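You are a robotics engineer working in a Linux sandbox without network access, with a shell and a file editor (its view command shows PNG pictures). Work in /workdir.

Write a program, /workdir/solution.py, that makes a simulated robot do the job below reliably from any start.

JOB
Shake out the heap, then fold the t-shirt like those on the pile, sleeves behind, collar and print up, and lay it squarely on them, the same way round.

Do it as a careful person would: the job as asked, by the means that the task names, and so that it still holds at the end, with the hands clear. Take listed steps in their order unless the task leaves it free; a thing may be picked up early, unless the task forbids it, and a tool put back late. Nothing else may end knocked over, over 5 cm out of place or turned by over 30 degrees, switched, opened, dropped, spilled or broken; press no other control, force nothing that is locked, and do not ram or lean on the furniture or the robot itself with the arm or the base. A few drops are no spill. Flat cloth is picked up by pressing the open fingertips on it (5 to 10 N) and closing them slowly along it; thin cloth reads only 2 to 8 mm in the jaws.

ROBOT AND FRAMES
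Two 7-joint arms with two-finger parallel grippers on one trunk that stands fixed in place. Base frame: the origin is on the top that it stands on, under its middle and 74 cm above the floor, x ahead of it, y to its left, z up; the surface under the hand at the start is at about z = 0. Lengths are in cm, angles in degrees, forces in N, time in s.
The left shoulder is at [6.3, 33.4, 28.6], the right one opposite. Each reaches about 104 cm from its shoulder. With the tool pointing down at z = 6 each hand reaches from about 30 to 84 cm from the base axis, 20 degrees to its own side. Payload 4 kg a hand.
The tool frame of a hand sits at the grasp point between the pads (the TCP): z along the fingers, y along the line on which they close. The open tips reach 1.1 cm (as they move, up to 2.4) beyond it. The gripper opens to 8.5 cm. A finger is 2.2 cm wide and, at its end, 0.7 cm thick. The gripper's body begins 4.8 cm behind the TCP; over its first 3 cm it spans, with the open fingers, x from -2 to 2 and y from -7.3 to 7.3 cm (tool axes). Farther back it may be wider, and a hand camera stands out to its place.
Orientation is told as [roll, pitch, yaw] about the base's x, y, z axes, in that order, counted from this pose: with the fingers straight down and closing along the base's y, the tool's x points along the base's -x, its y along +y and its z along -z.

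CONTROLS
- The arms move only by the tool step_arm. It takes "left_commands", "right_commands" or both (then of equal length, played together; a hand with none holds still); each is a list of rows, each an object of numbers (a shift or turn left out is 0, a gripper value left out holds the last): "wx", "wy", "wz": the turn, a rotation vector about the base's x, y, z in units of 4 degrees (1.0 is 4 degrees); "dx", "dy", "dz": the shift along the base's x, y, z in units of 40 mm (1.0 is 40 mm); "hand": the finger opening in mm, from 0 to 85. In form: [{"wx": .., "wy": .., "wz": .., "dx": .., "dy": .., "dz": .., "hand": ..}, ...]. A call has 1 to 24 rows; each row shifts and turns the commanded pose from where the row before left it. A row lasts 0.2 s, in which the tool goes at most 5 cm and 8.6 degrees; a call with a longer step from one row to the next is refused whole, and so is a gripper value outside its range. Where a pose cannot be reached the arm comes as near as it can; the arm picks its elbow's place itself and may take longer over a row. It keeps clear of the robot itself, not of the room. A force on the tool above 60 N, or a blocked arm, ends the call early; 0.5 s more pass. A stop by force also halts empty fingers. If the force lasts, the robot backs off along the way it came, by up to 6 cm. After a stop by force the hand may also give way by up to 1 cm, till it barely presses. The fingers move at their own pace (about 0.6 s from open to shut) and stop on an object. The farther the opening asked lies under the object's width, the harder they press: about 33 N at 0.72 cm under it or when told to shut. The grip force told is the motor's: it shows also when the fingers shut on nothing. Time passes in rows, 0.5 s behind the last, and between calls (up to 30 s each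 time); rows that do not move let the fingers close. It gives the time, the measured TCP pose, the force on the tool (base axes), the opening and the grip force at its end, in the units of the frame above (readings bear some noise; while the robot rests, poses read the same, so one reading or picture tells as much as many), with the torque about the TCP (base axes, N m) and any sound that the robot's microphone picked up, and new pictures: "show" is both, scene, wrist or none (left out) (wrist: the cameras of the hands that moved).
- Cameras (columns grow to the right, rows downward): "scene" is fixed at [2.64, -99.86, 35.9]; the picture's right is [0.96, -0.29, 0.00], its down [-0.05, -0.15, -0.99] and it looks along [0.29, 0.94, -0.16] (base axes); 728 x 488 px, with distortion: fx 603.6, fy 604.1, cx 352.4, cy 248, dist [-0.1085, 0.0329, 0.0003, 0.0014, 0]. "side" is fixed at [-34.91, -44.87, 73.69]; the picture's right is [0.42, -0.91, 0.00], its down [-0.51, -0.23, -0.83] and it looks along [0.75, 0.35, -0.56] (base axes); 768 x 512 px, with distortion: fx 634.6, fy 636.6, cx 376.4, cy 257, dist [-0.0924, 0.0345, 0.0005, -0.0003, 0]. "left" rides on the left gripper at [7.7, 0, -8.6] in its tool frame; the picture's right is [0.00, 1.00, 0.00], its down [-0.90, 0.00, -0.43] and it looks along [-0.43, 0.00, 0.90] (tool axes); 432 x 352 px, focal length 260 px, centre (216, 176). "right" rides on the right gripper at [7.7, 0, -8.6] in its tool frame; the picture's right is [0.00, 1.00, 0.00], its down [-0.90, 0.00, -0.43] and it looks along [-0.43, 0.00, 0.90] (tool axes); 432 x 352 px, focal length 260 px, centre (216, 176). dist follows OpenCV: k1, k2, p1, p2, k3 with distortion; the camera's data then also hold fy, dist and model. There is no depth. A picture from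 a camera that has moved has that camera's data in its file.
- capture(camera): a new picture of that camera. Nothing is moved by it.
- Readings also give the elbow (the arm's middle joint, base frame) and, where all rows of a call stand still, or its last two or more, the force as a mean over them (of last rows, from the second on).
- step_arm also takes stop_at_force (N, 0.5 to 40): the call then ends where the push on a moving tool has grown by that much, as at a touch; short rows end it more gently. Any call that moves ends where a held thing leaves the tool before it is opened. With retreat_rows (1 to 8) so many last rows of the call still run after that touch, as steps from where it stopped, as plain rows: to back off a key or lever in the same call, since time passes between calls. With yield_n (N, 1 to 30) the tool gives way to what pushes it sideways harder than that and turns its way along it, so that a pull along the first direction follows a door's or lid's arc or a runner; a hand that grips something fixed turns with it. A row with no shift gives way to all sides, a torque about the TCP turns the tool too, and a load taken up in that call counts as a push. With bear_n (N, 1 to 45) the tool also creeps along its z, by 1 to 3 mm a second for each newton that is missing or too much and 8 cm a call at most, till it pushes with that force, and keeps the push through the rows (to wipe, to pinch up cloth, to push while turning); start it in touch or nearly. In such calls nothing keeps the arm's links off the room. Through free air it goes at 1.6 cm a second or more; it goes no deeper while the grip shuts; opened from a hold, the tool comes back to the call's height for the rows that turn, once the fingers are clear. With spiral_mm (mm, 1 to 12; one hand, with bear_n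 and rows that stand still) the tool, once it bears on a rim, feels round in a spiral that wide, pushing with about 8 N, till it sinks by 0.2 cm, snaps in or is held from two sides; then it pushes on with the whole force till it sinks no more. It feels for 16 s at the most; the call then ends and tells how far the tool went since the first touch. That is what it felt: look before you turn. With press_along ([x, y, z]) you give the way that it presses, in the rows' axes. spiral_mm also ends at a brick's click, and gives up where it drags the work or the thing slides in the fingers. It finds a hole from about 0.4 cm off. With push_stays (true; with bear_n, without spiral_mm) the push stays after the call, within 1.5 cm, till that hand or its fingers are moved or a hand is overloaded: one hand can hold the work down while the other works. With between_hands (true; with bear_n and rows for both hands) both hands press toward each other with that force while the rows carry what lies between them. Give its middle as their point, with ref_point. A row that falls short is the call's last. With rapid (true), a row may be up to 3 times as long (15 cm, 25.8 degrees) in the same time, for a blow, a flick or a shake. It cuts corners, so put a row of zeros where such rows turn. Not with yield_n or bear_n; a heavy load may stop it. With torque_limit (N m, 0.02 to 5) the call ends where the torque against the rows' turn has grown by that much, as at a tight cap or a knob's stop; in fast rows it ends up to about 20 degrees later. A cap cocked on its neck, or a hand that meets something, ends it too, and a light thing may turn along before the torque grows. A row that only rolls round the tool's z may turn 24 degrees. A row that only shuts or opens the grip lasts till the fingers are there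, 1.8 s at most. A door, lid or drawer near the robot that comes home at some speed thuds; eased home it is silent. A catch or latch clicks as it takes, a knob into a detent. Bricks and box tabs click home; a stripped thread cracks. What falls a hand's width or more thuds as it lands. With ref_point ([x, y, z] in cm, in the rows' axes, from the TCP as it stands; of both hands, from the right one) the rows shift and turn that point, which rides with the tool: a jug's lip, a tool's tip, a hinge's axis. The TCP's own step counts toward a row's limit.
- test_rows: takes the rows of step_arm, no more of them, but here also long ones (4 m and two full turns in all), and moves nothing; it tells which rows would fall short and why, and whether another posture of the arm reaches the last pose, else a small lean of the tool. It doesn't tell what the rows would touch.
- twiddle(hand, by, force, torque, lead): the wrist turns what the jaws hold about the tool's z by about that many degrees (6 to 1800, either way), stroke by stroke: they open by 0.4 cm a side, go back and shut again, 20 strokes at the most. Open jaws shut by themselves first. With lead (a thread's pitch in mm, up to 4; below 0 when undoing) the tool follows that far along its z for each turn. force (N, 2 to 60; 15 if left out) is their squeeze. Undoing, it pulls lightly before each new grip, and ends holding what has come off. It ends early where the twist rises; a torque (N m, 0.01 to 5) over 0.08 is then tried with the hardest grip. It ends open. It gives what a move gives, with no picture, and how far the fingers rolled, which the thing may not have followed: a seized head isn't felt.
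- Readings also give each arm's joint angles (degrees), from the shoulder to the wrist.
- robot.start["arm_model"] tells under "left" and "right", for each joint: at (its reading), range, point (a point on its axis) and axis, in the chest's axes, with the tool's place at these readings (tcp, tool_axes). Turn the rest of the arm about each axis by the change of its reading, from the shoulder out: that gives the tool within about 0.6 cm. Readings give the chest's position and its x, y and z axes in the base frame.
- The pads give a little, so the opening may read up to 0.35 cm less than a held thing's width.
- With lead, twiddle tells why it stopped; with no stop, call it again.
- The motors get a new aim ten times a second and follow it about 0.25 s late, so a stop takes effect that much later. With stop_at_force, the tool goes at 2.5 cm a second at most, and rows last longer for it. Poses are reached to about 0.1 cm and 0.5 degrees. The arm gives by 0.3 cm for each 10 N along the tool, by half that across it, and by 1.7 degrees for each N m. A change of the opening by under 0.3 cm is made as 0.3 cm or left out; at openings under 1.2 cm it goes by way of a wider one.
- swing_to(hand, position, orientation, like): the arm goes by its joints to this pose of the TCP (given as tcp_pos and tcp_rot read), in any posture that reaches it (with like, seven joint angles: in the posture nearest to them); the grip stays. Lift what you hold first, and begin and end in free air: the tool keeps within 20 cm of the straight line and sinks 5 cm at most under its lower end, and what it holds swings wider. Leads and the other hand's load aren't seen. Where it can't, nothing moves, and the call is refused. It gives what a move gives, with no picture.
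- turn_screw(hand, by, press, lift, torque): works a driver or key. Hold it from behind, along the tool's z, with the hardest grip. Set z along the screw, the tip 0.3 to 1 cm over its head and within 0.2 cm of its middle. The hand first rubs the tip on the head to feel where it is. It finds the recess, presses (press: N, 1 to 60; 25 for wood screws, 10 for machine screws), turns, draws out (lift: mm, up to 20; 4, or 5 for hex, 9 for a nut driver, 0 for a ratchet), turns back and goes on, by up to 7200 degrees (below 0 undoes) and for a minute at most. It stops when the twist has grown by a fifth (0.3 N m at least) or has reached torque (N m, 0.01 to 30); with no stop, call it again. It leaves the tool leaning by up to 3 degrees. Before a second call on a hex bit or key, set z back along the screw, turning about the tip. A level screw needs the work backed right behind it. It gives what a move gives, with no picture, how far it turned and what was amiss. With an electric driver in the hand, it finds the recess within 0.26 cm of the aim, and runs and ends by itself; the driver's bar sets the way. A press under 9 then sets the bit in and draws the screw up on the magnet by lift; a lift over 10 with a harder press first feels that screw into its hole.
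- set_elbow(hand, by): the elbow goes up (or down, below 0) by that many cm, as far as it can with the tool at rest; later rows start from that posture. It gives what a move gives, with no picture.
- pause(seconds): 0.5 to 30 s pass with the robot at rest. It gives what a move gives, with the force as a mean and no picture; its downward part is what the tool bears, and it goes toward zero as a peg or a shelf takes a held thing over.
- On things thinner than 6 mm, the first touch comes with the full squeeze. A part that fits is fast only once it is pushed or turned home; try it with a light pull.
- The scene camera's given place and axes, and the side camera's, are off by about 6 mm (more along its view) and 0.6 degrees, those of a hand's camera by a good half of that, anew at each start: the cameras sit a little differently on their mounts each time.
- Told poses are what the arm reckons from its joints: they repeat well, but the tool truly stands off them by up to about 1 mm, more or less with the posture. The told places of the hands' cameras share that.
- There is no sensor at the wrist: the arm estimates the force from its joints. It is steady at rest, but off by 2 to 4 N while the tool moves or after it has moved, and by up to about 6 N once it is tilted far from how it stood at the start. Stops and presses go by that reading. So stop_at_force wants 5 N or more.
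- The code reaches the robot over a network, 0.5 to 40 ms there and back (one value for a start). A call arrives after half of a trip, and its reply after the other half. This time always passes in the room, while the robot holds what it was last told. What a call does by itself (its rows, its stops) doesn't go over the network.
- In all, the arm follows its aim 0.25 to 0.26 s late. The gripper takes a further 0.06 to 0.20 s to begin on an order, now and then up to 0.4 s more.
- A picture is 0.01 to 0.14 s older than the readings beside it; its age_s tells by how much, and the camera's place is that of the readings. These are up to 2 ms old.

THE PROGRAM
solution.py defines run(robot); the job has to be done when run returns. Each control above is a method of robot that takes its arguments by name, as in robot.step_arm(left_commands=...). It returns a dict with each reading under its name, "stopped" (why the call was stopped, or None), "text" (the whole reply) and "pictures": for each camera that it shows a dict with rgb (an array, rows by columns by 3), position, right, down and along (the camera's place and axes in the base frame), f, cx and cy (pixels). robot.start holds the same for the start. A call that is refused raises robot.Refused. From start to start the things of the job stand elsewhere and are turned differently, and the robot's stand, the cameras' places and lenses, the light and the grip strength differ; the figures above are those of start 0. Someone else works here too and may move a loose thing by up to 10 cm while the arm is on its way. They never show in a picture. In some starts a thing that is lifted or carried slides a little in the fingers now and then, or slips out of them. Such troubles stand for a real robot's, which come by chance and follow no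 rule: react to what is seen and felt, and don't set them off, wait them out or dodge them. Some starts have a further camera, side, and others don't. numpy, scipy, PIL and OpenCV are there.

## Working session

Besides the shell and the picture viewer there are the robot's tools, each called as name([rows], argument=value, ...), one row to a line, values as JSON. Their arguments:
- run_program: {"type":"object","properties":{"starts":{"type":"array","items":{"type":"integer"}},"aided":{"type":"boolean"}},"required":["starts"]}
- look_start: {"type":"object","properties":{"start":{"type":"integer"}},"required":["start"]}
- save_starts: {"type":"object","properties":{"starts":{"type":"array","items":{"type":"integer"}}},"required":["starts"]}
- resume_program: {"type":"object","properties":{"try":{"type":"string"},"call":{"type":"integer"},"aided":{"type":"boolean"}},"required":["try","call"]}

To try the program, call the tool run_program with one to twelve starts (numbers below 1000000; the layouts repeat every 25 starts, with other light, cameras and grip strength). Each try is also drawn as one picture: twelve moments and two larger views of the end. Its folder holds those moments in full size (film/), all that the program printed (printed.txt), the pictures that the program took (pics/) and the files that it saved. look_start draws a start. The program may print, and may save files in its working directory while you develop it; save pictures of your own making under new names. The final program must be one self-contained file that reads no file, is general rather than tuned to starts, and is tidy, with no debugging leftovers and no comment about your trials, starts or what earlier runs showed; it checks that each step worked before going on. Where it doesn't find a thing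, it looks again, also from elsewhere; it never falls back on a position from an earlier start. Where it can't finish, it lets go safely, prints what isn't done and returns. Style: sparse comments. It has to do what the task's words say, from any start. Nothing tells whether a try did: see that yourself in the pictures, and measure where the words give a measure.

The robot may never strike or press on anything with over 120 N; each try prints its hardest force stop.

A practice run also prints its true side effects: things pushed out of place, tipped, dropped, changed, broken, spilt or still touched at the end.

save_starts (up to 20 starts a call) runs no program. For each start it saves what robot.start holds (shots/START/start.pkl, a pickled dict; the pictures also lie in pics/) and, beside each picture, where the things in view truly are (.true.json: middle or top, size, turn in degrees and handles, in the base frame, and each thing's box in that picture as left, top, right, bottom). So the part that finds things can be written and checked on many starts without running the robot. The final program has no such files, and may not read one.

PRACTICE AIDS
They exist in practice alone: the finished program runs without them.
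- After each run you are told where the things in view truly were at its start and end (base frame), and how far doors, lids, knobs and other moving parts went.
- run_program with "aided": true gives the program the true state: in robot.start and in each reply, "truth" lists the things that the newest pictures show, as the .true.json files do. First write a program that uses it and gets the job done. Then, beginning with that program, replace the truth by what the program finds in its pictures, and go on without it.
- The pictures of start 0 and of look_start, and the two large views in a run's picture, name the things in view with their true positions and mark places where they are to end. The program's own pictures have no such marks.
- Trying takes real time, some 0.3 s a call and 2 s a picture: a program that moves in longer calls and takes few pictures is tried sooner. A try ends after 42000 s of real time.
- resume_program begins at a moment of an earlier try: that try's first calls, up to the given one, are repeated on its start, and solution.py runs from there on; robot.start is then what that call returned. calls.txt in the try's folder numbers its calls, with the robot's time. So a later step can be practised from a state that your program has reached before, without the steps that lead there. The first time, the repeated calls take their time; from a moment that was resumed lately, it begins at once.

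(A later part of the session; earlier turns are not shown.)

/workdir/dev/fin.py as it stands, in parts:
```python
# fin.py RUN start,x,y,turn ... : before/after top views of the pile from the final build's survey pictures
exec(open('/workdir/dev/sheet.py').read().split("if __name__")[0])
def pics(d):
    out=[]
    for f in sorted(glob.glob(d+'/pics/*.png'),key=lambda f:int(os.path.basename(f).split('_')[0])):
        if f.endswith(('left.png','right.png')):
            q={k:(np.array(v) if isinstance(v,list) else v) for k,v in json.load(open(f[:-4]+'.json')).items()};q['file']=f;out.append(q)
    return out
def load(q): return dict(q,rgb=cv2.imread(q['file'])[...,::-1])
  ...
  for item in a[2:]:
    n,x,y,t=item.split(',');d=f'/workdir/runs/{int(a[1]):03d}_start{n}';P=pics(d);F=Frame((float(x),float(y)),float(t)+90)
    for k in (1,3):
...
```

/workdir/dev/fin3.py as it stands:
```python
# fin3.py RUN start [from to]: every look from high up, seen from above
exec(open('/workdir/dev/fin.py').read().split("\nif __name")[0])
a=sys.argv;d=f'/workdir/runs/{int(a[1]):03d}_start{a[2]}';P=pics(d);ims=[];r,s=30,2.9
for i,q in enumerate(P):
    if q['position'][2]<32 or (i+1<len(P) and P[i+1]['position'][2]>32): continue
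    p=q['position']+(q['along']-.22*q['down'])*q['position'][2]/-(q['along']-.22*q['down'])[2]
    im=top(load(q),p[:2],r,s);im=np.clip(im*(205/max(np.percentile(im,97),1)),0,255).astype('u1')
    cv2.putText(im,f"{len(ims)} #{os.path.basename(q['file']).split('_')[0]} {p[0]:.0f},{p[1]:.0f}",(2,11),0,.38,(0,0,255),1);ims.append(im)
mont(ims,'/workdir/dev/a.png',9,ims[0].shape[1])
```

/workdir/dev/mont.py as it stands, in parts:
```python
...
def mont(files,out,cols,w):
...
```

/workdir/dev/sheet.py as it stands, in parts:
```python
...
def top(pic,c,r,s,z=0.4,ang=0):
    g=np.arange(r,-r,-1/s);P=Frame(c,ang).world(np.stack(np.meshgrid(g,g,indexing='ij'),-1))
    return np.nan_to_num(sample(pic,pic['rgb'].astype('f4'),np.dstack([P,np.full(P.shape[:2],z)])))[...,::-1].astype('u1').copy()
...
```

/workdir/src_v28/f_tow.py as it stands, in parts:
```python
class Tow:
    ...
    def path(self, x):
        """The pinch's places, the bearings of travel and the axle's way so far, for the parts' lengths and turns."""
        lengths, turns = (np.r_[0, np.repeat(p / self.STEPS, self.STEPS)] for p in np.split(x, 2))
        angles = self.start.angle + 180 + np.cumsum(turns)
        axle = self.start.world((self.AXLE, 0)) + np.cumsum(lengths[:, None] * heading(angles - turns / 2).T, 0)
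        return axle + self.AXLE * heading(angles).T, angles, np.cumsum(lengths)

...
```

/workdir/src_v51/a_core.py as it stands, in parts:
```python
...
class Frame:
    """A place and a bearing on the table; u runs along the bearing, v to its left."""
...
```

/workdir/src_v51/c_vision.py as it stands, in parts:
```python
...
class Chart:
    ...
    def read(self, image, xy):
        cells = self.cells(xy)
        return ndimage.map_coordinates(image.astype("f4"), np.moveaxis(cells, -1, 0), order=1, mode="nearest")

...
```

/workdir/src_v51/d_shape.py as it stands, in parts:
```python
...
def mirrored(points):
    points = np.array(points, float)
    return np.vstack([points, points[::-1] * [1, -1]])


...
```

View /workdir/dev/a.png

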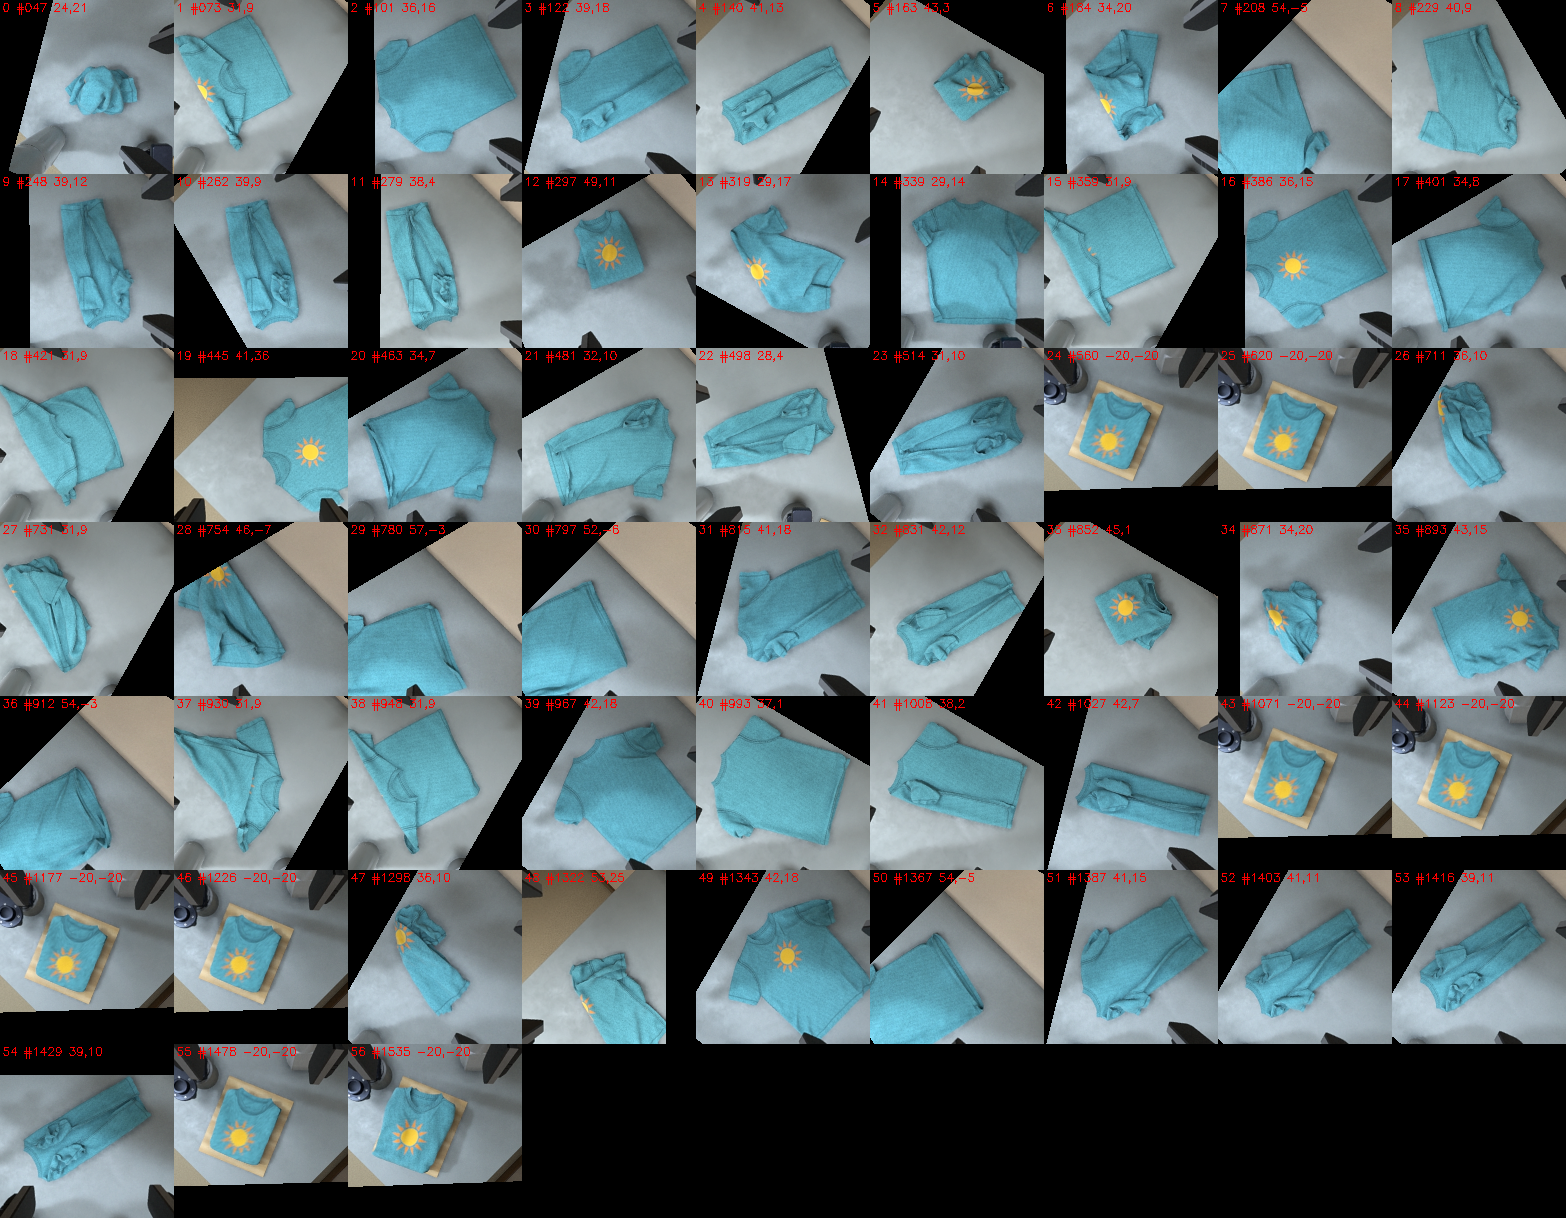

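```bash
cd /workdir; ls runs/051_start918/pics/*.png | xargs -n1 basename | sort -n | awk -F_ '($1>514&&$1<730)||($1>1027&&$1<1300)' | tr '\n' ' '; echo; cat > dev/fin4.py <<'E'
exec(open('/workdir/dev/fin.py').read().split("\nif __name")[0])
a=sys.argv;d=f'/workdir/runs/{int(a[1]):03d}_start{a[2]}';P=pics(d);ims=[];R=[tuple(map(int,x.split('-'))) for x in a[3:]]
for q in P:
    n=int(os.path.basename(q['file']).split('_')[0])
    p=q['position']+q['along']*q['position'][2]/-q['along'][2]
    if not any(lo<=n<=hi for lo,hi in R) or p[0]<5: continue
    im=cv2.resize(cv2.imread(q['file']),(260,212));cv2.putText(im,f"#{n} z{q['position'][2]:.0f}",(2,11),0,.4,(0,0,255),1);ims.append(im)
mont(ims,'/workdir/dev/a.png',6,260)
E
python3 dev/fin4.py 51 918 515-712 1028-1299; awk '$1>=500&&$1<=680{printf "%s:%s:%s ",$1,$2,substr($4,1,3)}' runs/051_start918/calls.txt
```

```text
517_left.png 518_right.png 532_left.png 540_right.png 543_right.png 546_right.png 550_right.png 554_right.png 557_right.png 560_right.png 568_left.png 569_right.png 573_left.png 574_right.png 596_right.png 600_right.png 603_right.png 606_right.png 610_right.png 614_right.png 617_right.png 620_right.png 629_left.png 630_right.png 652_right.png 658_right.png 661_right.png 664_right.png 677_right.png 681_right.png 684_right.png 687_right.png 700_right.png 703_right.png 706_right.png 711_right.png 715_right.png 716_left.png 1032_left.png 1033_right.png 1046_right.png 1051_right.png 1054_right.png 1057_right.png 1061_right.png 1065_right.png 1068_right.png 1071_right.png 1079_left.png 1080_right.png 1084_left.png 1085_right.png 1095_left.png 1103_right.png 1106_right.png 1109_right.png 1113_right.png 1117_right.png 1120_right.png 1123_right.png 1132_left.png 1133_right.png 1137_left.png 1138_right.png 1149_left.png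 1157_right.png 1160_right.png 1163_right.png 1167_right.png 1171_right.png 1174_right.png 1177_right.png 1185_left.png 1186_right.png 1198_left.png 1206_right.png 1209_right.png 1212_right.png 1216_right.png 1220_right.png 1223_right.png 1226_right.png 1233_left.png 1234_right.png 1241_left.png 1242_right.png 1264_right.png 1269_right.png 1272_right.png 1275_right.png 1287_right.png 1290_right.png 1293_right.png 1298_right.png 
500:1035.4:ste 501:1036.4:pau 502:1036.4:cap 503:1038.1:ste 504:1039.1:pau 505:1039.1:cap 506:1071.6:ste 507:1072.9:ste 508:1075.0:swi 509:1077.0:ste 510:1079.7:swi 511:1084.4:ste 512:1084.4:cap 513:1084.5:cap 514:1084.6:tes 515:1085.6:ste 516:1086.7:ste 517:1086.7:cap 518:1086.8:cap 519:1086.9:tes 520:1091.4:ste 521:1097.3:ste 522:1099.5:ste 523:1103.2:ste 524:1104.9:set 525:1105.9:ste 526:1109.6:swi 527:1112.7:ste 528:1113.8:pau 529:1116.9:ste 530:1118.0:ste 531:1119.1:ste 532:1121.1:ste 533:1123.4:swi 534:1126.5:ste 535:1128.8:swi 536:1131.7:ste 537:1133.3:swi 538:1134.3:pau 539:1134.3:cap 540:1139.6:ste 541:1143.2:swi 542:1144.2:pau 543:1144.2:cap 544:1145.5:ste 545:1146.5:pau 546:1146.6:cap 547:1148.3:ste 548:1149.3:pau 549:1149.3:cap 550:1151.6:swi 551:1152.8:ste 552:1153.8:pau 553:1153.8:cap 554:1156.3:ste 555:1159.4:swi 556:1160.4:pau 557:1160.5:cap 558:1162.3:ste 559:1163.3:pau 560:1163.4:cap 561:1164.8:ste 562:1165.9:pau 563:1165.9:cap 564:1187.8:ste 565:1189.4:swi 566:1192.3:ste 567:1194.1:swi 568:1197.4:ste 569:1200.4:ste 570:1202.3:swi 571:1202.3:cap 572:1202.4:cap 573:1202.6:tes 574:1207.2:ste 575:1213.1:ste 576:1215.2:ste 577:1218.9:ste 578:1220.0:ste 579:1221.0:pau 580:1223.1:set 581:1225.3:ste 582:1227.5:swi 583:1229.7:ste 584:1230.8:ste 585:1231.8:ste 586:1235.8:ste 587:1239.3:ste 588:1241.5:swi 589:1242.5:swi 590:1245.3:ste 591:1247.1:swi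 592:1248.2:ste 593:1249.2:pau 594:1249.2:cap 595:1251.4:ste 596:1252.1:ste 597:1255.8:swi 598:1256.8:pau 599:1256.8:cap 600:1258.6:ste 601:1259.6:pau 602:1259.6:cap 603:1261.0:ste 604:1262.0:pau 605:1262.0:cap 606:1265.6:ste 607:1267.0:swi 608:1271.5:ste 609:1275.1:ste 610:1276.1:pau 611:1278.0:ste 612:1279.2:ste 613:1280.9:swi 614:1283.8:ste 615:1286.3:swi 616:1287.5:ste 617:1288.5:pau 618:1288.5:cap 619:1290.9:ste 620:1294.1:swi 621:1295.1:pau 622:1295.1:cap 623:1296.9:ste 624:1297.9:pau 625:1297.9:cap 626:1299.3:ste 627:1300.4:pau 628:1300.4:cap 629:1304.0:ste 630:1308.5:ste 631:1311.5:ste 632:1314.4:ste 633:1317.5:swi 634:1320.7:ste 635:1321.8:ste 636:1323.0:ste 637:1327.6:ste 638:1330.0:swi 639:1331.0:pau 640:1331.0:cap 641:1332.4:ste 642:1333.4:pau 643:1333.4:cap 644:1335.1:ste 645:1336.1:pau 646:1336.2:cap 647:1338.5:swi 648:1343.8:ste 649:1345.8:swi 650:1346.9:pau 651:1346.9:cap 652:1349.1:ste 653:1355.2:ste 654:1357.2:swi 655:1357.3:cap 656:1357.4:cap 657:1362.0:ste 658:1367.9:ste 659:1375.3:ste 660:1377.8:ste 661:1380.8:ste 662:1381.5:ste 663:1384.5:ste 664:1387.6:ste 665:1388.7:ste 666:1390.0:ste 667:1392.4:ste 668:1396.1:ste 669:1397.1:pau 670:1397.1:cap 671:1401.9:ste 672:1405.0:ste 673:1405.0:cap 674:1405.1:cap 675:1410.5:ste 676:1412.8:ste 677:1414.9:ste 678:1417.2:ste 679:1417.9:ste 680:1420.3:ste 
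```

View /workdir/dev/a.png

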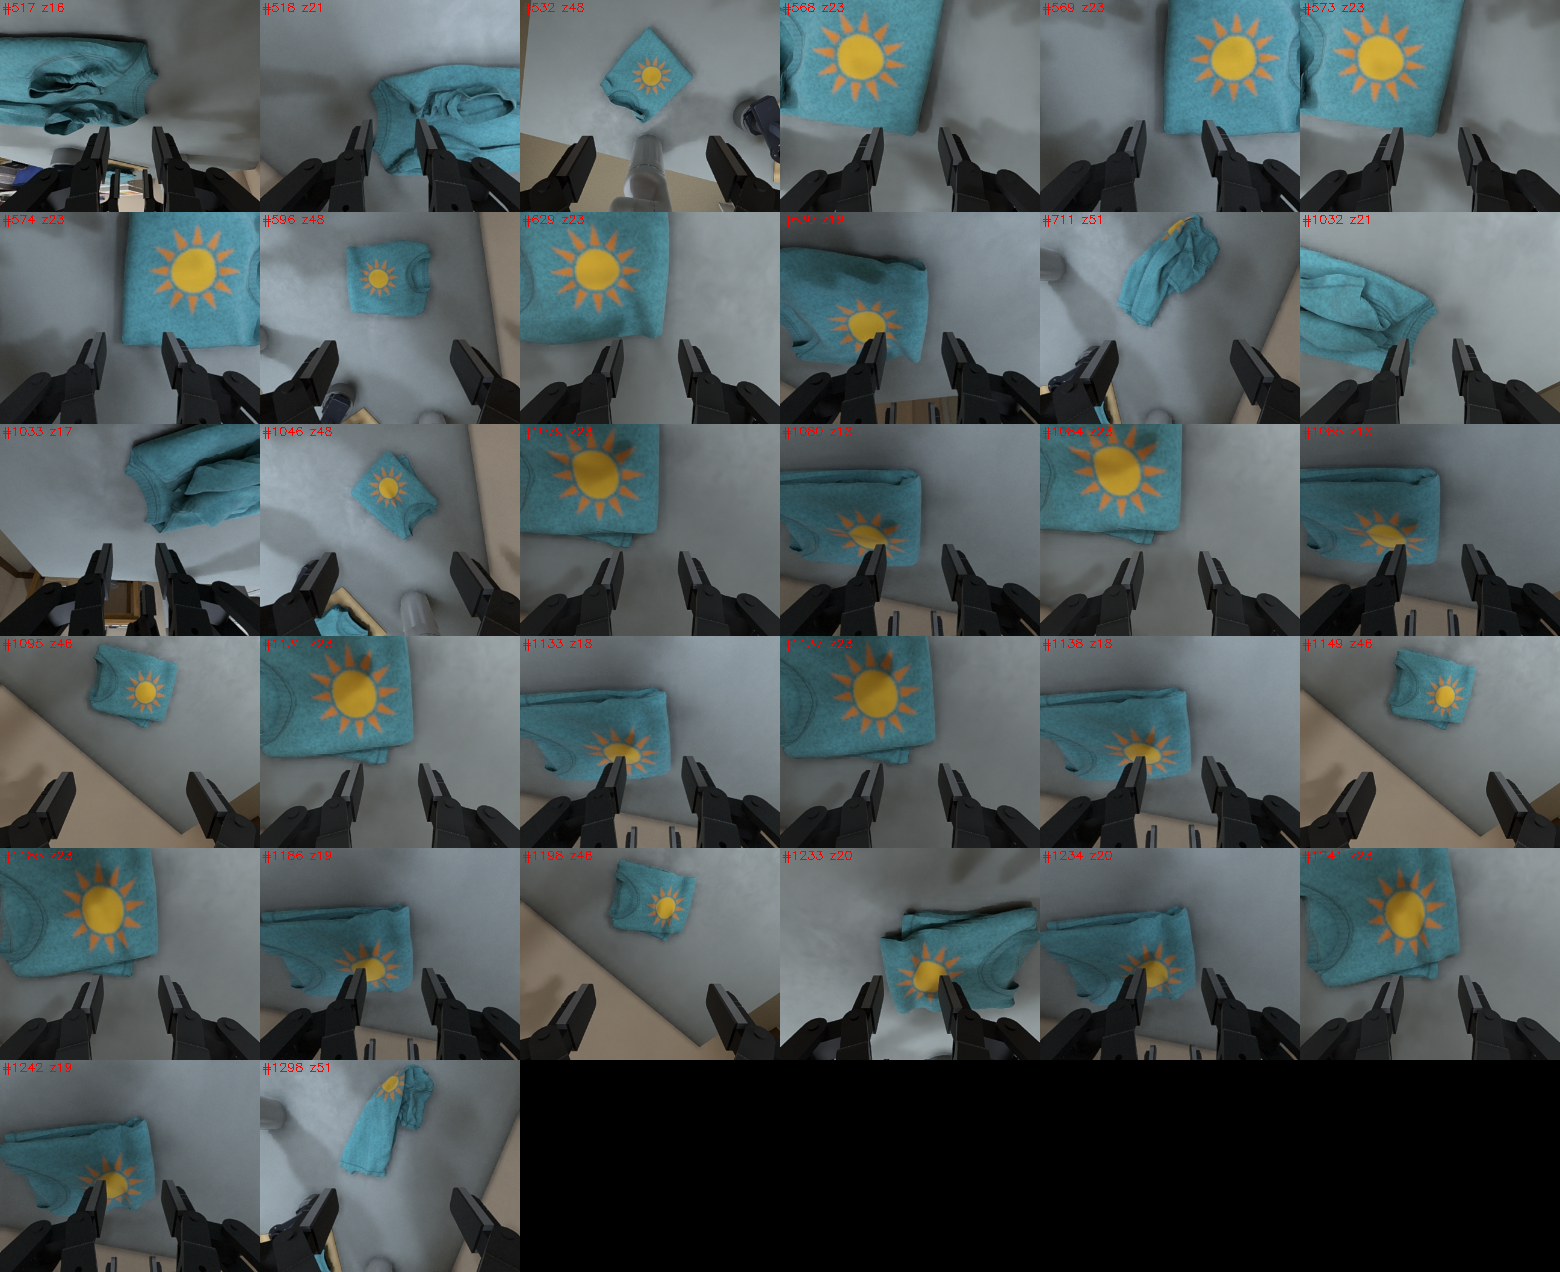

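```bash
cd /workdir; cat > dev/fin5.py <<'E'
exec(open('/workdir/dev/fin.py').read().split("\nif __name")[0])
a=sys.argv;n,x,y,t=a[2].split(',');d=f'/workdir/runs/{int(a[1]):03d}_start{n}';P=pics(d);ims=[];R=[tuple(map(int,x.split('-'))) for x in a[3:]];F=Frame((float(x),float(y)),float(t)+90);r,s=17,10
for q in P:
    n=int(os.path.basename(q['file']).split('_')[0])
    if not any(lo<=n<=hi for lo,hi in R): continue
    im=top(load(q),F.centre,r,s,5.5,F.angle);im=np.clip(im*(205/max(np.percentile(im,97),1)),0,255).astype('u1')
    px=lambda uv:((r-np.atleast_2d(uv)[:,::-1])*s).astype('i4');cv2.polylines(im,[px(mirrored([(-11.45,9.45),(11.45,9.45)]))],True,(0,0,255),1)
    cv2.putText(im,f"#{n}",(2,11),0,.4,(0,0,255),1);ims.append(im)
mont(ims,'/workdir/dev/a.png',4,ims[0].shape[1])
E
python3 dev/fin3.py 51 920; cp dev/a.png dev/a1.png; python3 dev/fin3.py 51 922; python3 -c "
import cv2,numpy as np
cv2.imwrite('dev/a1.png',np.vstack([cv2.imread('dev/a1.png'),cv2.imread('dev/a.png')]))"; python3 dev/fin5.py 51 918,-17.7,-14.9,-111 652-664 1264-1275
```

```text
(no output)
```

View /workdir/dev/a.png

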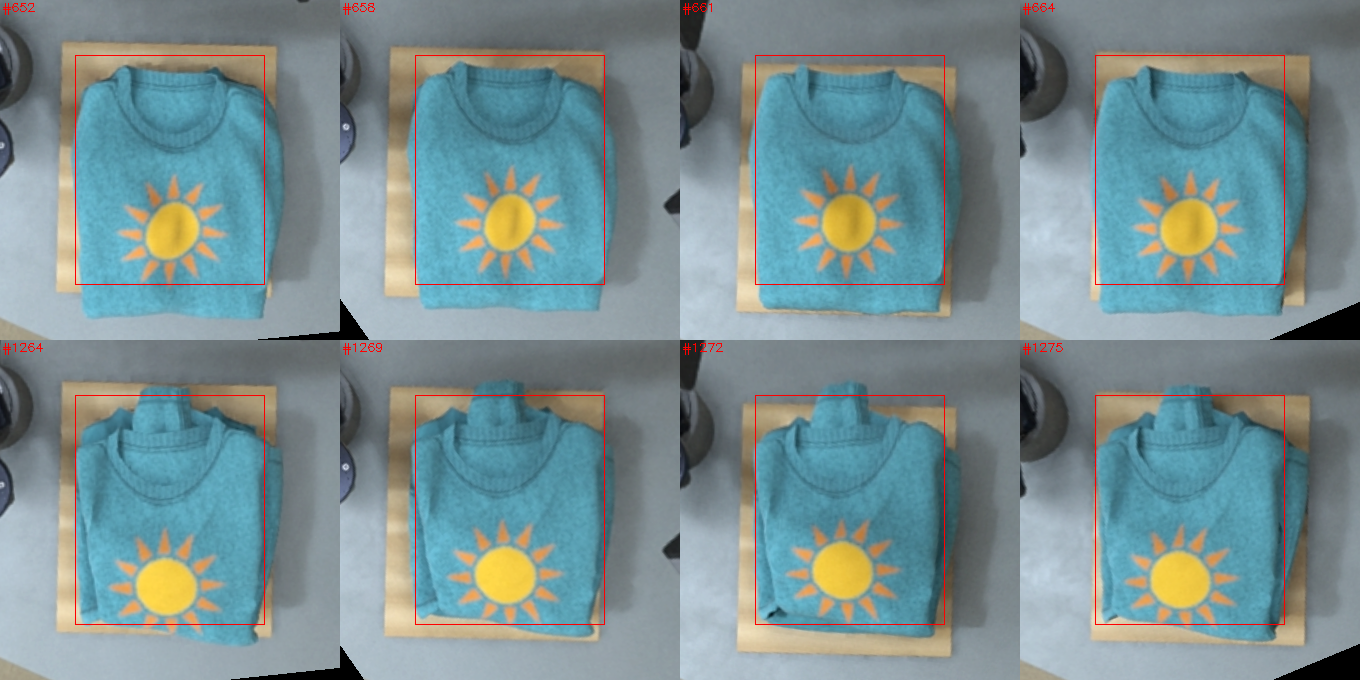

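View /workdir/dev/a1.png

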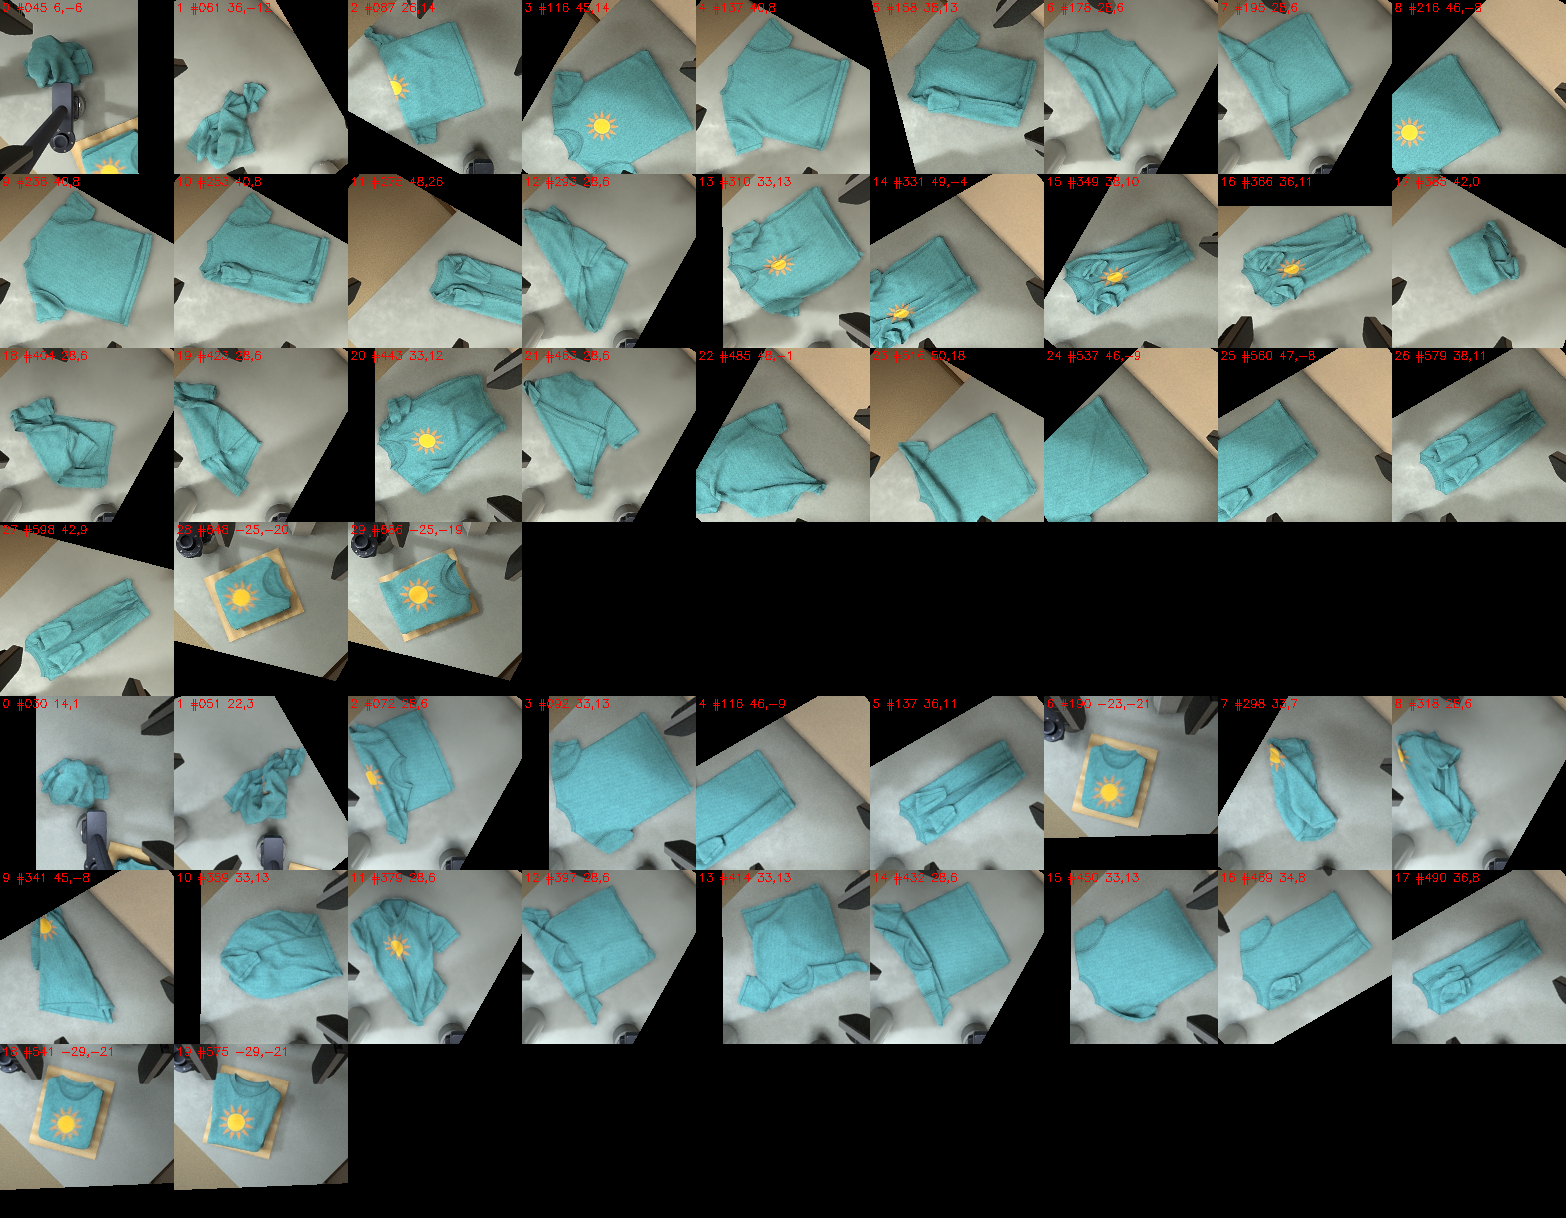

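```bash
cd /workdir; ls runs/051_start922/pics/*.png | xargs -n1 basename | sort -n | awk -F_ '($1>137&&$1<300)' | tr '\n' ' '; python3 dev/fin5.py 51 922,-21.5,-15.2,-104 215-262; cat src/d_shape.py src/f_transfer.py
```

```text
143_right.png 144_left.png 160_left.png 169_right.png 172_right.png 175_right.png 180_right.png 184_right.png 187_right.png 190_right.png 200_left.png 201_right.png 205_left.png 206_right.png 211_left.png 212_right.png 233_right.png 238_right.png 241_right.png 244_right.png 256_right.png 260_right.png 263_right.png 266_right.png 286_right.png 289_right.png 292_right.png 298_right.png 

# ---------------------------------------------------------------- the shirt's outline

HALF_LENGTH, HALF_WIDTH = 21.7, 16.0
ARMPIT, SHOULDER, NECK = (4.1, 16.0), (18.1, 13.5), (21.7, 5.2)
PATTERN = [(-HALF_LENGTH, HALF_WIDTH), ARMPIT, (4.1, 21.0), (10.5, 24.5), SHOULDER, NECK, (19.8, 0.0)]


def mirrored(points):
    points = np.array(points, float)
    return np.vstack([points, points[::-1] * [1, -1]])


def along(points, step=1.0):
    points = np.array(points, float)
    knots = np.r_[0, np.cumsum(np.linalg.norm(np.diff(points, axis=0), axis=1))]
    t = np.linspace(0, knots[-1], int(knots[-1] / step) + 2)
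    return np.stack([np.interp(t, knots, c) for c in points.T], 1)


class Shape:
    """A patch of cloth on a chart. Its outline runs counter-clockwise in steps of half a cm."""

    def __init__(self, chart, mask):
        self.chart, self.mask = chart, ndimage.binary_fill_holes(mask)
        self.centre, self.area = chart.middle(self.mask), chart.area(self.mask)
        self.sun = chart.sun & self.mask
        depth = ndimage.distance_transform_edt(self.mask) - ndimage.distance_transform_edt(~self.mask)
        self.depth = ndimage.gaussian_filter((depth - 0.5 * np.sign(depth)) * chart.CELL, 1.0).astype("f4")
        rim = max(cv2.findContours(self.mask.astype("u1"), cv2.RETR_EXTERNAL, cv2.CHAIN_APPROX_NONE)[0], key=len)
        rim = ndimage.gaussian_filter1d(chart.place(rim[:, 0, ::-1]), 1.5, axis=0, mode="wrap")
        rim = rim if cv2.contourArea(rim.astype("f4"), True) > 0 else rim[::-1]
        self.outline = along(np.vstack([rim, rim[0]]), 0.5)[:-1]

    def inside(self, xy):
        """How far points lie inside the outline."""
        return self.chart.read(self.depth, np.atleast_2d(xy))

    def inset(self, point, direction, depth):
        """The place that lies so deep inside the edge which is met on going from the point in that direction."""
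        line = point + np.arange(-5, 8, 0.1)[:, None] * direction
        within = self.inside(line) > 0
        edges = np.flatnonzero(within[:-1] & ~within[1:])
        if not len(edges):
            raise Trouble("the cloth has no edge where one is expected")
        return line[edges[np.abs(edges - 50).argmin()]] + (0.05 - depth) * direction

    def nearest(self, point, depth):
        """The place nearest to the point that lies so deep inside the outline."""
        xy = self.chart.xy[self.depth > depth]
        return xy[np.argsort(np.linalg.norm(xy - point, axis=1))[:5]].mean(0)

    def has_moved(self, view, pile):
        """Whether a close view shows table where cloth was, or cloth where none was."""
        chart, eye = Chart([view], self.chart.table, self.chart.z), view.pic["position"]
        near = (np.linalg.norm(chart.xy - eye[:2], axis=-1) < 17) & (chart.count > 0) & ~chart.behind(pile)
        near &= rays(view.pic, np.dstack([chart.xy, np.zeros(near.shape)]))[1] < 0.06  # above the fingers
        xy = chart.xy[near & chart.cloth]
        deepest = np.max([self.inside(xy + (eye[:2] - xy) * z / eye[2]) for z in (0, 2, 4, 6, 9)], 0)
        return chart.area(near & ~chart.cloth & (self.depth > 2.2)) > 8 or chart.area(deepest < -2.2) > 15

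    def corners(self, least):
        """The places along the outline where it turns outward, and by how much."""
        z = self.outline @ [1, 1j]
        turn = np.degrees(np.angle((np.roll(z, -7) - z) / (z - np.roll(z, 7))))
        peaks = np.flatnonzero((turn >= ndimage.maximum_filter1d(turn, 9, mode="wrap")) & (turn > least))
        return peaks, turn

    def stitching(self, edge):
        """How plainly a dark seam runs inside a stretch of the outline."""
        inward = across(unit(edge[-1] - edge[0]))
        points = edge[:, None] + np.arange(0.25, 3.5, 0.125)[:, None] * inward
        best = 0.0
        for layer in self.chart.layers:
            shade = self.chart.read(layer[..., 2], points)
            dips = np.minimum(shade[:, :-10], shade[:, 10:]) - shade[:, 5:-5]
            dips = dips[np.isfinite(dips).all(1)]
            if len(dips) > len(edge) / 3:
                dips = ndimage.maximum_filter1d(ndimage.uniform_filter1d(dips, 7, axis=0), 3, axis=1)
                best = max(best, np.percentile(dips, 30, axis=0).max())
        return best

    def edges(self):
        """The stretches of the outline from corner to corner, those first that are best to take the shirt by."""
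        peaks, turn = self.corners(30)
        found = [Edge(self, i, j, turn[[i, j]]) for i, j in itertools.permutations(peaks, 2)
                 if (j - i) % len(turn) <= len(turn) / 2 and 14 < np.linalg.norm(self.outline[i] - self.outline[j]) < 40]
        return sorted(found, key=lambda edge: -edge.promise)

    def lie(self):
        """The frame in which the pattern of a flat shirt agrees best with the outline; u points at the collar."""
        shifts, pattern = np.arange(-7.5, 8, 1.5), along([*mirrored(PATTERN), PATTERN[0]], 1.5)
        frames = [Frame(self.centre + xy, angle) for angle in range(0, 360, 8) for xy in itertools.product(shifts, shifts)]
        return frames[np.abs(self.inside([f.world(pattern) for f in frames])).clip(0, 2.5).mean(1).argmin()]

    def cuff_grips(self):
        u, v = self.lie.local(self.outline).T
        return [self.tip(np.argmax(np.where(u > -3, s * v + 0.3 * u, -99))) for s in (1, -1)]

    def hem_grips(self, hem, width, depth):
        corners = [self.inset(hem.world((3, s * (width / 2 - 2))), s * hem.v, 1.5) for s in (1, -1)]
        return [self.inset(corner, -hem.u, depth) for corner in corners]

    def tip(self, index, depth=2.3):
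        """A place to pinch just inside a corner."""
        corner = self.outline[index]
        near = self.chart.xy[self.mask]
        return corner + depth * unit(near[np.linalg.norm(near - corner, axis=1) < 4].mean(0) - corner)

    def fit(self, frame, points):
        """Moves the frame till the points (u, v) lie on the outline."""
        def placed(x):
            return Frame(frame.world(x[:2]), frame.angle + 3 * x[2])

        def off(x):
            return self.inside(placed(x).world(points)).astype(float)

        def slopes(x):
            return np.stack([(off(x + d) - off(x - d)) / 0.2 for d in 0.1 * np.eye(3)], 1)

        x = np.zeros(3)
        for scale in (2.0, 0.4):
            x = optimize.least_squares(off, x, slopes, loss="cauchy", f_scale=scale, max_nfev=25).x
        return placed(x)

    def beyond(self, frame, polygon):
        """How far the cloth sticks out of a polygon (u, v)."""
        polygon = np.array(polygon, "f4")
        return max(-cv2.pointPolygonTest(polygon, (float(u), float(v)), True) for u, v in frame.local(self.outline))


class Edge(Frame):
    """A stretch of an outline between two corners, with u inward. Its promise tells how like the hem or a side it is."""

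    def __init__(self, shape, i, j, turns):
        points = np.roll(shape.outline, -i, axis=0)[:(j - i) % len(shape.outline) + 1]
        super().__init__((points[0] + points[-1]) / 2, bearing(points[-1] - points[0]) + 90)
        self.ends, self.width = (i, j), np.linalg.norm(points[-1] - points[0])
        seam, bow = min(shape.stitching(points[4:-4]) / 0.04, 1), np.abs(self.local(points)[:, 0]).max()
        self.whole_hem = (abs(self.width - 30) < 5 and len(points) < 2.5 * self.width and turns.min() > 40
                          and abs(self.width - 31) / 2 + bow / 2 + np.abs(turns - 75).sum() / 60 - 2.5 * seam < 1.7)
        from_print = 22
        if shape.chart.area(shape.sun) > 8:
            from_print = np.linalg.norm(points[[0, -1]] - shape.chart.middle(shape.sun), axis=1).min(initial=22)
        self.promise = (2.5 * seam + 0.2 * from_print + 0.3 * self.local(shape.centre)[0]
                        - 0.35 * abs(self.width - 30) + 0.015 * min(turns.min(), 90))


class Spread:
    """How well an outline agrees with a flat shirt that has the given sides (1, -1) folded in to half a width."""

    def __init__(self, shape, guess, folded, half):
        edges, tops, limits, self.folded = [], [], [], folded
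        for side in (1, -1):
            if side in folded:
                edge, top = [(-18, half - 1.2), (17, half)], [(20.3, half - 1)]
                limit = [(-HALF_LENGTH, half), (0, half), (7, half + 6), (14, half + 6), (20, half)]
            else:
                edge, top, limit = [(-18, HALF_WIDTH), (1, HALF_WIDTH)], [SHOULDER], PATTERN[:-2]
            edges.append(along(edge) * [1, side])
            tops.append(along(top + PATTERN[-2:], 0.5) * [1, side])
            limits.append((np.array(limit + PATTERN[-2:]) * [1, side])[::side])
        self.frame = shape.fit(guess, np.vstack(edges + tops))
        self.sides = {s: shape.inside(self.frame.world(e)) for s, e in zip((1, -1), edges)}
        top = shape.inside(self.frame.world(np.vstack(tops)))
        self.hem = shape.inside(self.frame.world(along([(-HALF_LENGTH, 2 - half), (-HALF_LENGTH, half - 2)])))
        self.beyond = shape.beyond(self.frame, np.vstack(limits))
        off = np.concatenate([*self.sides.values(), top])
        self.misfit, self.missing = np.minimum(np.abs(off), 2.5).mean(), -off.min()
        self.good = (self.misfit < 0.65 + 0.15 * len(folded) and self.missing < 2.0 + 0.6 * len(folded)
                     and self.beyond < 2.5 and self.hem.min() > -3.5)


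class Transfer:
    """Plans how both hands take the folded shirt by its fold, let it hang, and lay it on the pile.

    A station is the middle (x, y, z) between the pinches, the collar's bearing, and for each hand its pitch about
    the fold, its yaw and its roll. The stations are moved till the arms and the cloth have room.
    """

    HANG, FREE = 22.0, slice(4, 13)
    BEYOND = 3.5  # the cloth leaves the fingers this far beyond the TCP
    LIFT = ((0, PINCH_Z), (1.5, 9), (3, 17), (5, 25))
    LAY = ((26, 24.5), (21.5, 22.5), (17, 20), (12.5, 16), (8, 12.2), (4, 8.6), (0, 5.2), (0, 13))  # the last with open hands
    GUESSES = ((60, 20), (45, 0), (30, 20), (75, 20), (90, 20), (45, 20), (30, 0), (75, 0))

    def __init__(self, room, grips, goal, level):
        """The grips are the left and the right hand's; the goal is a frame for their middle, on a top at that level."""
        self.room, self.goal, self.span = room, goal, np.linalg.norm(grips[0] - grips[1])
        start = Frame(np.mean(grips, 0), bearing(grips[0] - grips[1]) - 90)
        turned = start.angle + wrap(goal.angle - start.angle)
        first = [(*start.world((u, 0)), z, start.angle) for u, z in self.LIFT]
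        last = [(*goal.world((u, 0)), level + z, turned) for u, z in self.LAY]
        line = np.vstack([first, np.linspace(first[-1], last[0], 11)[1:-1], last])
        self.aim = np.c_[line, np.zeros((len(line), 6))]
        self.aim[self.FREE, 2] = 29
        firm = np.array([100, 1, 0.4, 0.15] + [0] * 9 + [0.2, 0.4, 0.7, 1, 1, 1, 1, 0.4])
        self.hold = np.c_[np.outer(firm, [2, 2, 3, 0.7]), np.tile((0.02, 0.04, 0.02), (len(line), 2))]
        self.hold[self.FREE, 2] = 0.1
        self.hold[0, 4:] = (30, 0.1, 0.06) * 2

    def ways(self, x, flips):
        ways = {}
        for hand, side, flip, turns in zip(HANDS, (1, -1), flips, np.split(x[:, 4:], 2, 1)):
            angle, (pitch, yaw, roll) = np.radians(x[:, 3]), np.radians(turns).T
            axes = about(2, angle) @ about(1, pitch) @ about(2, yaw + np.pi / 2) @ about(1, roll) @ about(2, flip * np.pi)
            held = x[:, :3] + side * self.span / 2 * np.c_[heading(x[:, 3] + 90).T, 0 * angle]
            ways[hand] = poses_of(held + self.BEYOND * (axes[:, :, 2] - UP), axes @ DOWN_POSE)
        return ways

    def survey(self, x, flips):
        """For each station the joint angles, and then all the gaps that must stay open."""
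        room, pile = self.room, self.room.pile
        gaps, balls, joints = zip(*(room.gaps(*item) for item in self.ways(x, flips).items()))
        palms = np.concatenate([b[:, 12:18] for b in balls], 1)
        over_pile = palms[..., 2] - pile.top - 3 + np.maximum(pile.distance(palms), 0)
        apart = np.linalg.norm(balls[0][:, :, None] - balls[1][:, None], axis=-1) - Arm.RADII - Arm.RADII[:, None]
        links = np.concatenate([b[:, :8] for b in balls], 1)
        before_mast = links[..., 0] + (links[..., 2] - 11) / 4 + 2.5 * np.maximum(np.abs(links[..., 1]) - 4, 0) - 6
        u, v = heading(x[:, 3]).T, heading(x[:, 3] + 90).T
        cloth = np.stack([np.c_[x[:, :2] + s * v + np.maximum(down + 2 - x[:, 2:3], 0) * u, np.maximum(x[:, 2] - down, 2)]
                          for s in (-8, 0, 8) for down in (5, 13, 21)], 1)
        hem = x[:, 2] - self.HANG - pile.top + np.maximum(pile.distance(x[:, :2]) - 3, 0)
        return np.c_[*joints, *gaps, over_pile, apart.min(2) - room.GAP, before_mast, room.around(cloth) - 1.5, hem]

    def plans(self, guesses=GUESSES):
        """The costs and ways of the plans for which there is room, the best first."""
        found = []
        for guess, flips in itertools.product(guesses, itertools.product((0, 1), repeat=2)):
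            cost, x = self.solve(flips, *guess)
            ways, between = self.ways(x, flips), self.survey(np.linspace(x[:-1], x[1:], 4).reshape(-1, 10), flips)
            whole = in_rows({h: np.vstack([lifted(w[0], HOVER), w]) for h, w in ways.items()})
            if between[:, 12:-1].min() > -1.5 and self.room.spare(whole) > -1.2:
                found.append((cost, ways))
        return sorted(found, key=lambda f: f[0])

    def solve(self, flips, pitch, roll):
        """Gives the cost and the stations. The first guess pitches the left hand and rolls the hands apart."""
        x, count = self.aim.copy(), len(self.aim)
        bend = self.room.passage(x[0, :2], x[-1, :2]) - x[self.FREE, :2].mean(0)
        x[self.FREE, :2] += np.sin(np.linspace(0, np.pi, 11)[1:-1, None]) * bend
        x[:, [6, 9]] = roll, -0.75 * roll
        x[:, 4] = pitch * np.clip(np.linspace(-1, 1, count), 0, 1)
        step = np.diff(np.eye(count), axis=0)
        twists = np.kron(np.eye(count) - np.eye(count)[0], np.diag([0] * 4 + [0, 0.04, 0.04] * 2))
        bends = np.vstack([twists, np.kron(step, np.diag([0.15] * 3 + [0.06] + [0.05] * 6))])
        stiff, hold, steps = bends.T @ bends, self.hold.ravel() ** 2, np.kron(step, np.eye(12))

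        def judge(x):
            nudged = (x + 0.02 * np.eye(11, 10, -1)[:, None]).reshape(-1, 10)
            joints, gaps = np.split(self.survey(nudged, flips).reshape(11, count, -1), [12], -1)
            gaps[:, :self.FREE.start, -1] = gaps[:, self.FREE.stop:, -1] = 9
            lack = 0.5 * np.maximum(2 - gaps, 0) + 2.5 * np.maximum(0.6 - gaps, 0)
            slopes = np.moveaxis(lack[1:] - lack[0], 0, 1) / 0.02
            jumps = steps @ joints[0].ravel()
            rates = np.clip(linalg.block_diag(*np.moveaxis(joints[1:] - joints[0], 0, -1)) / 0.02, -50, 50)
            fast = np.abs(jumps) > 30
            rates = (0.01 + 0.1 * fast)[:, None] * (steps @ rates)
            jumps = 0.01 * jumps + 0.1 * fast * (jumps - 30 * np.sign(jumps))
            flat, off = x.ravel(), (x - self.aim).ravel()
            return ((lack[0] ** 2).sum() + jumps @ jumps + flat @ stiff @ flat + hold @ off ** 2,
                    (slopes @ lack[0][..., None]).ravel() + jumps @ rates + stiff @ flat + hold * off,
                    linalg.block_diag(*slopes @ np.swapaxes(slopes, 1, 2)) + rates.T @ rates + stiff + np.diag(hold))

        now, damping = judge(x), 0.3
        for _ in range(80):
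            tried = x - np.linalg.solve(now[2] + damping * np.diag(np.tile([1] * 3 + [0.1] * 7, count)), now[1]).reshape(x.shape)
            new = judge(tried)
            if new[0] >= now[0]:
                damping = damping * 4 + 0.01
                continue
            gain, x, now, damping = now[0] - new[0], tried, new, damping / 2.5
            if gain < 0.001 * now[0] and damping < 0.1:
                break
        return now[0], x
```

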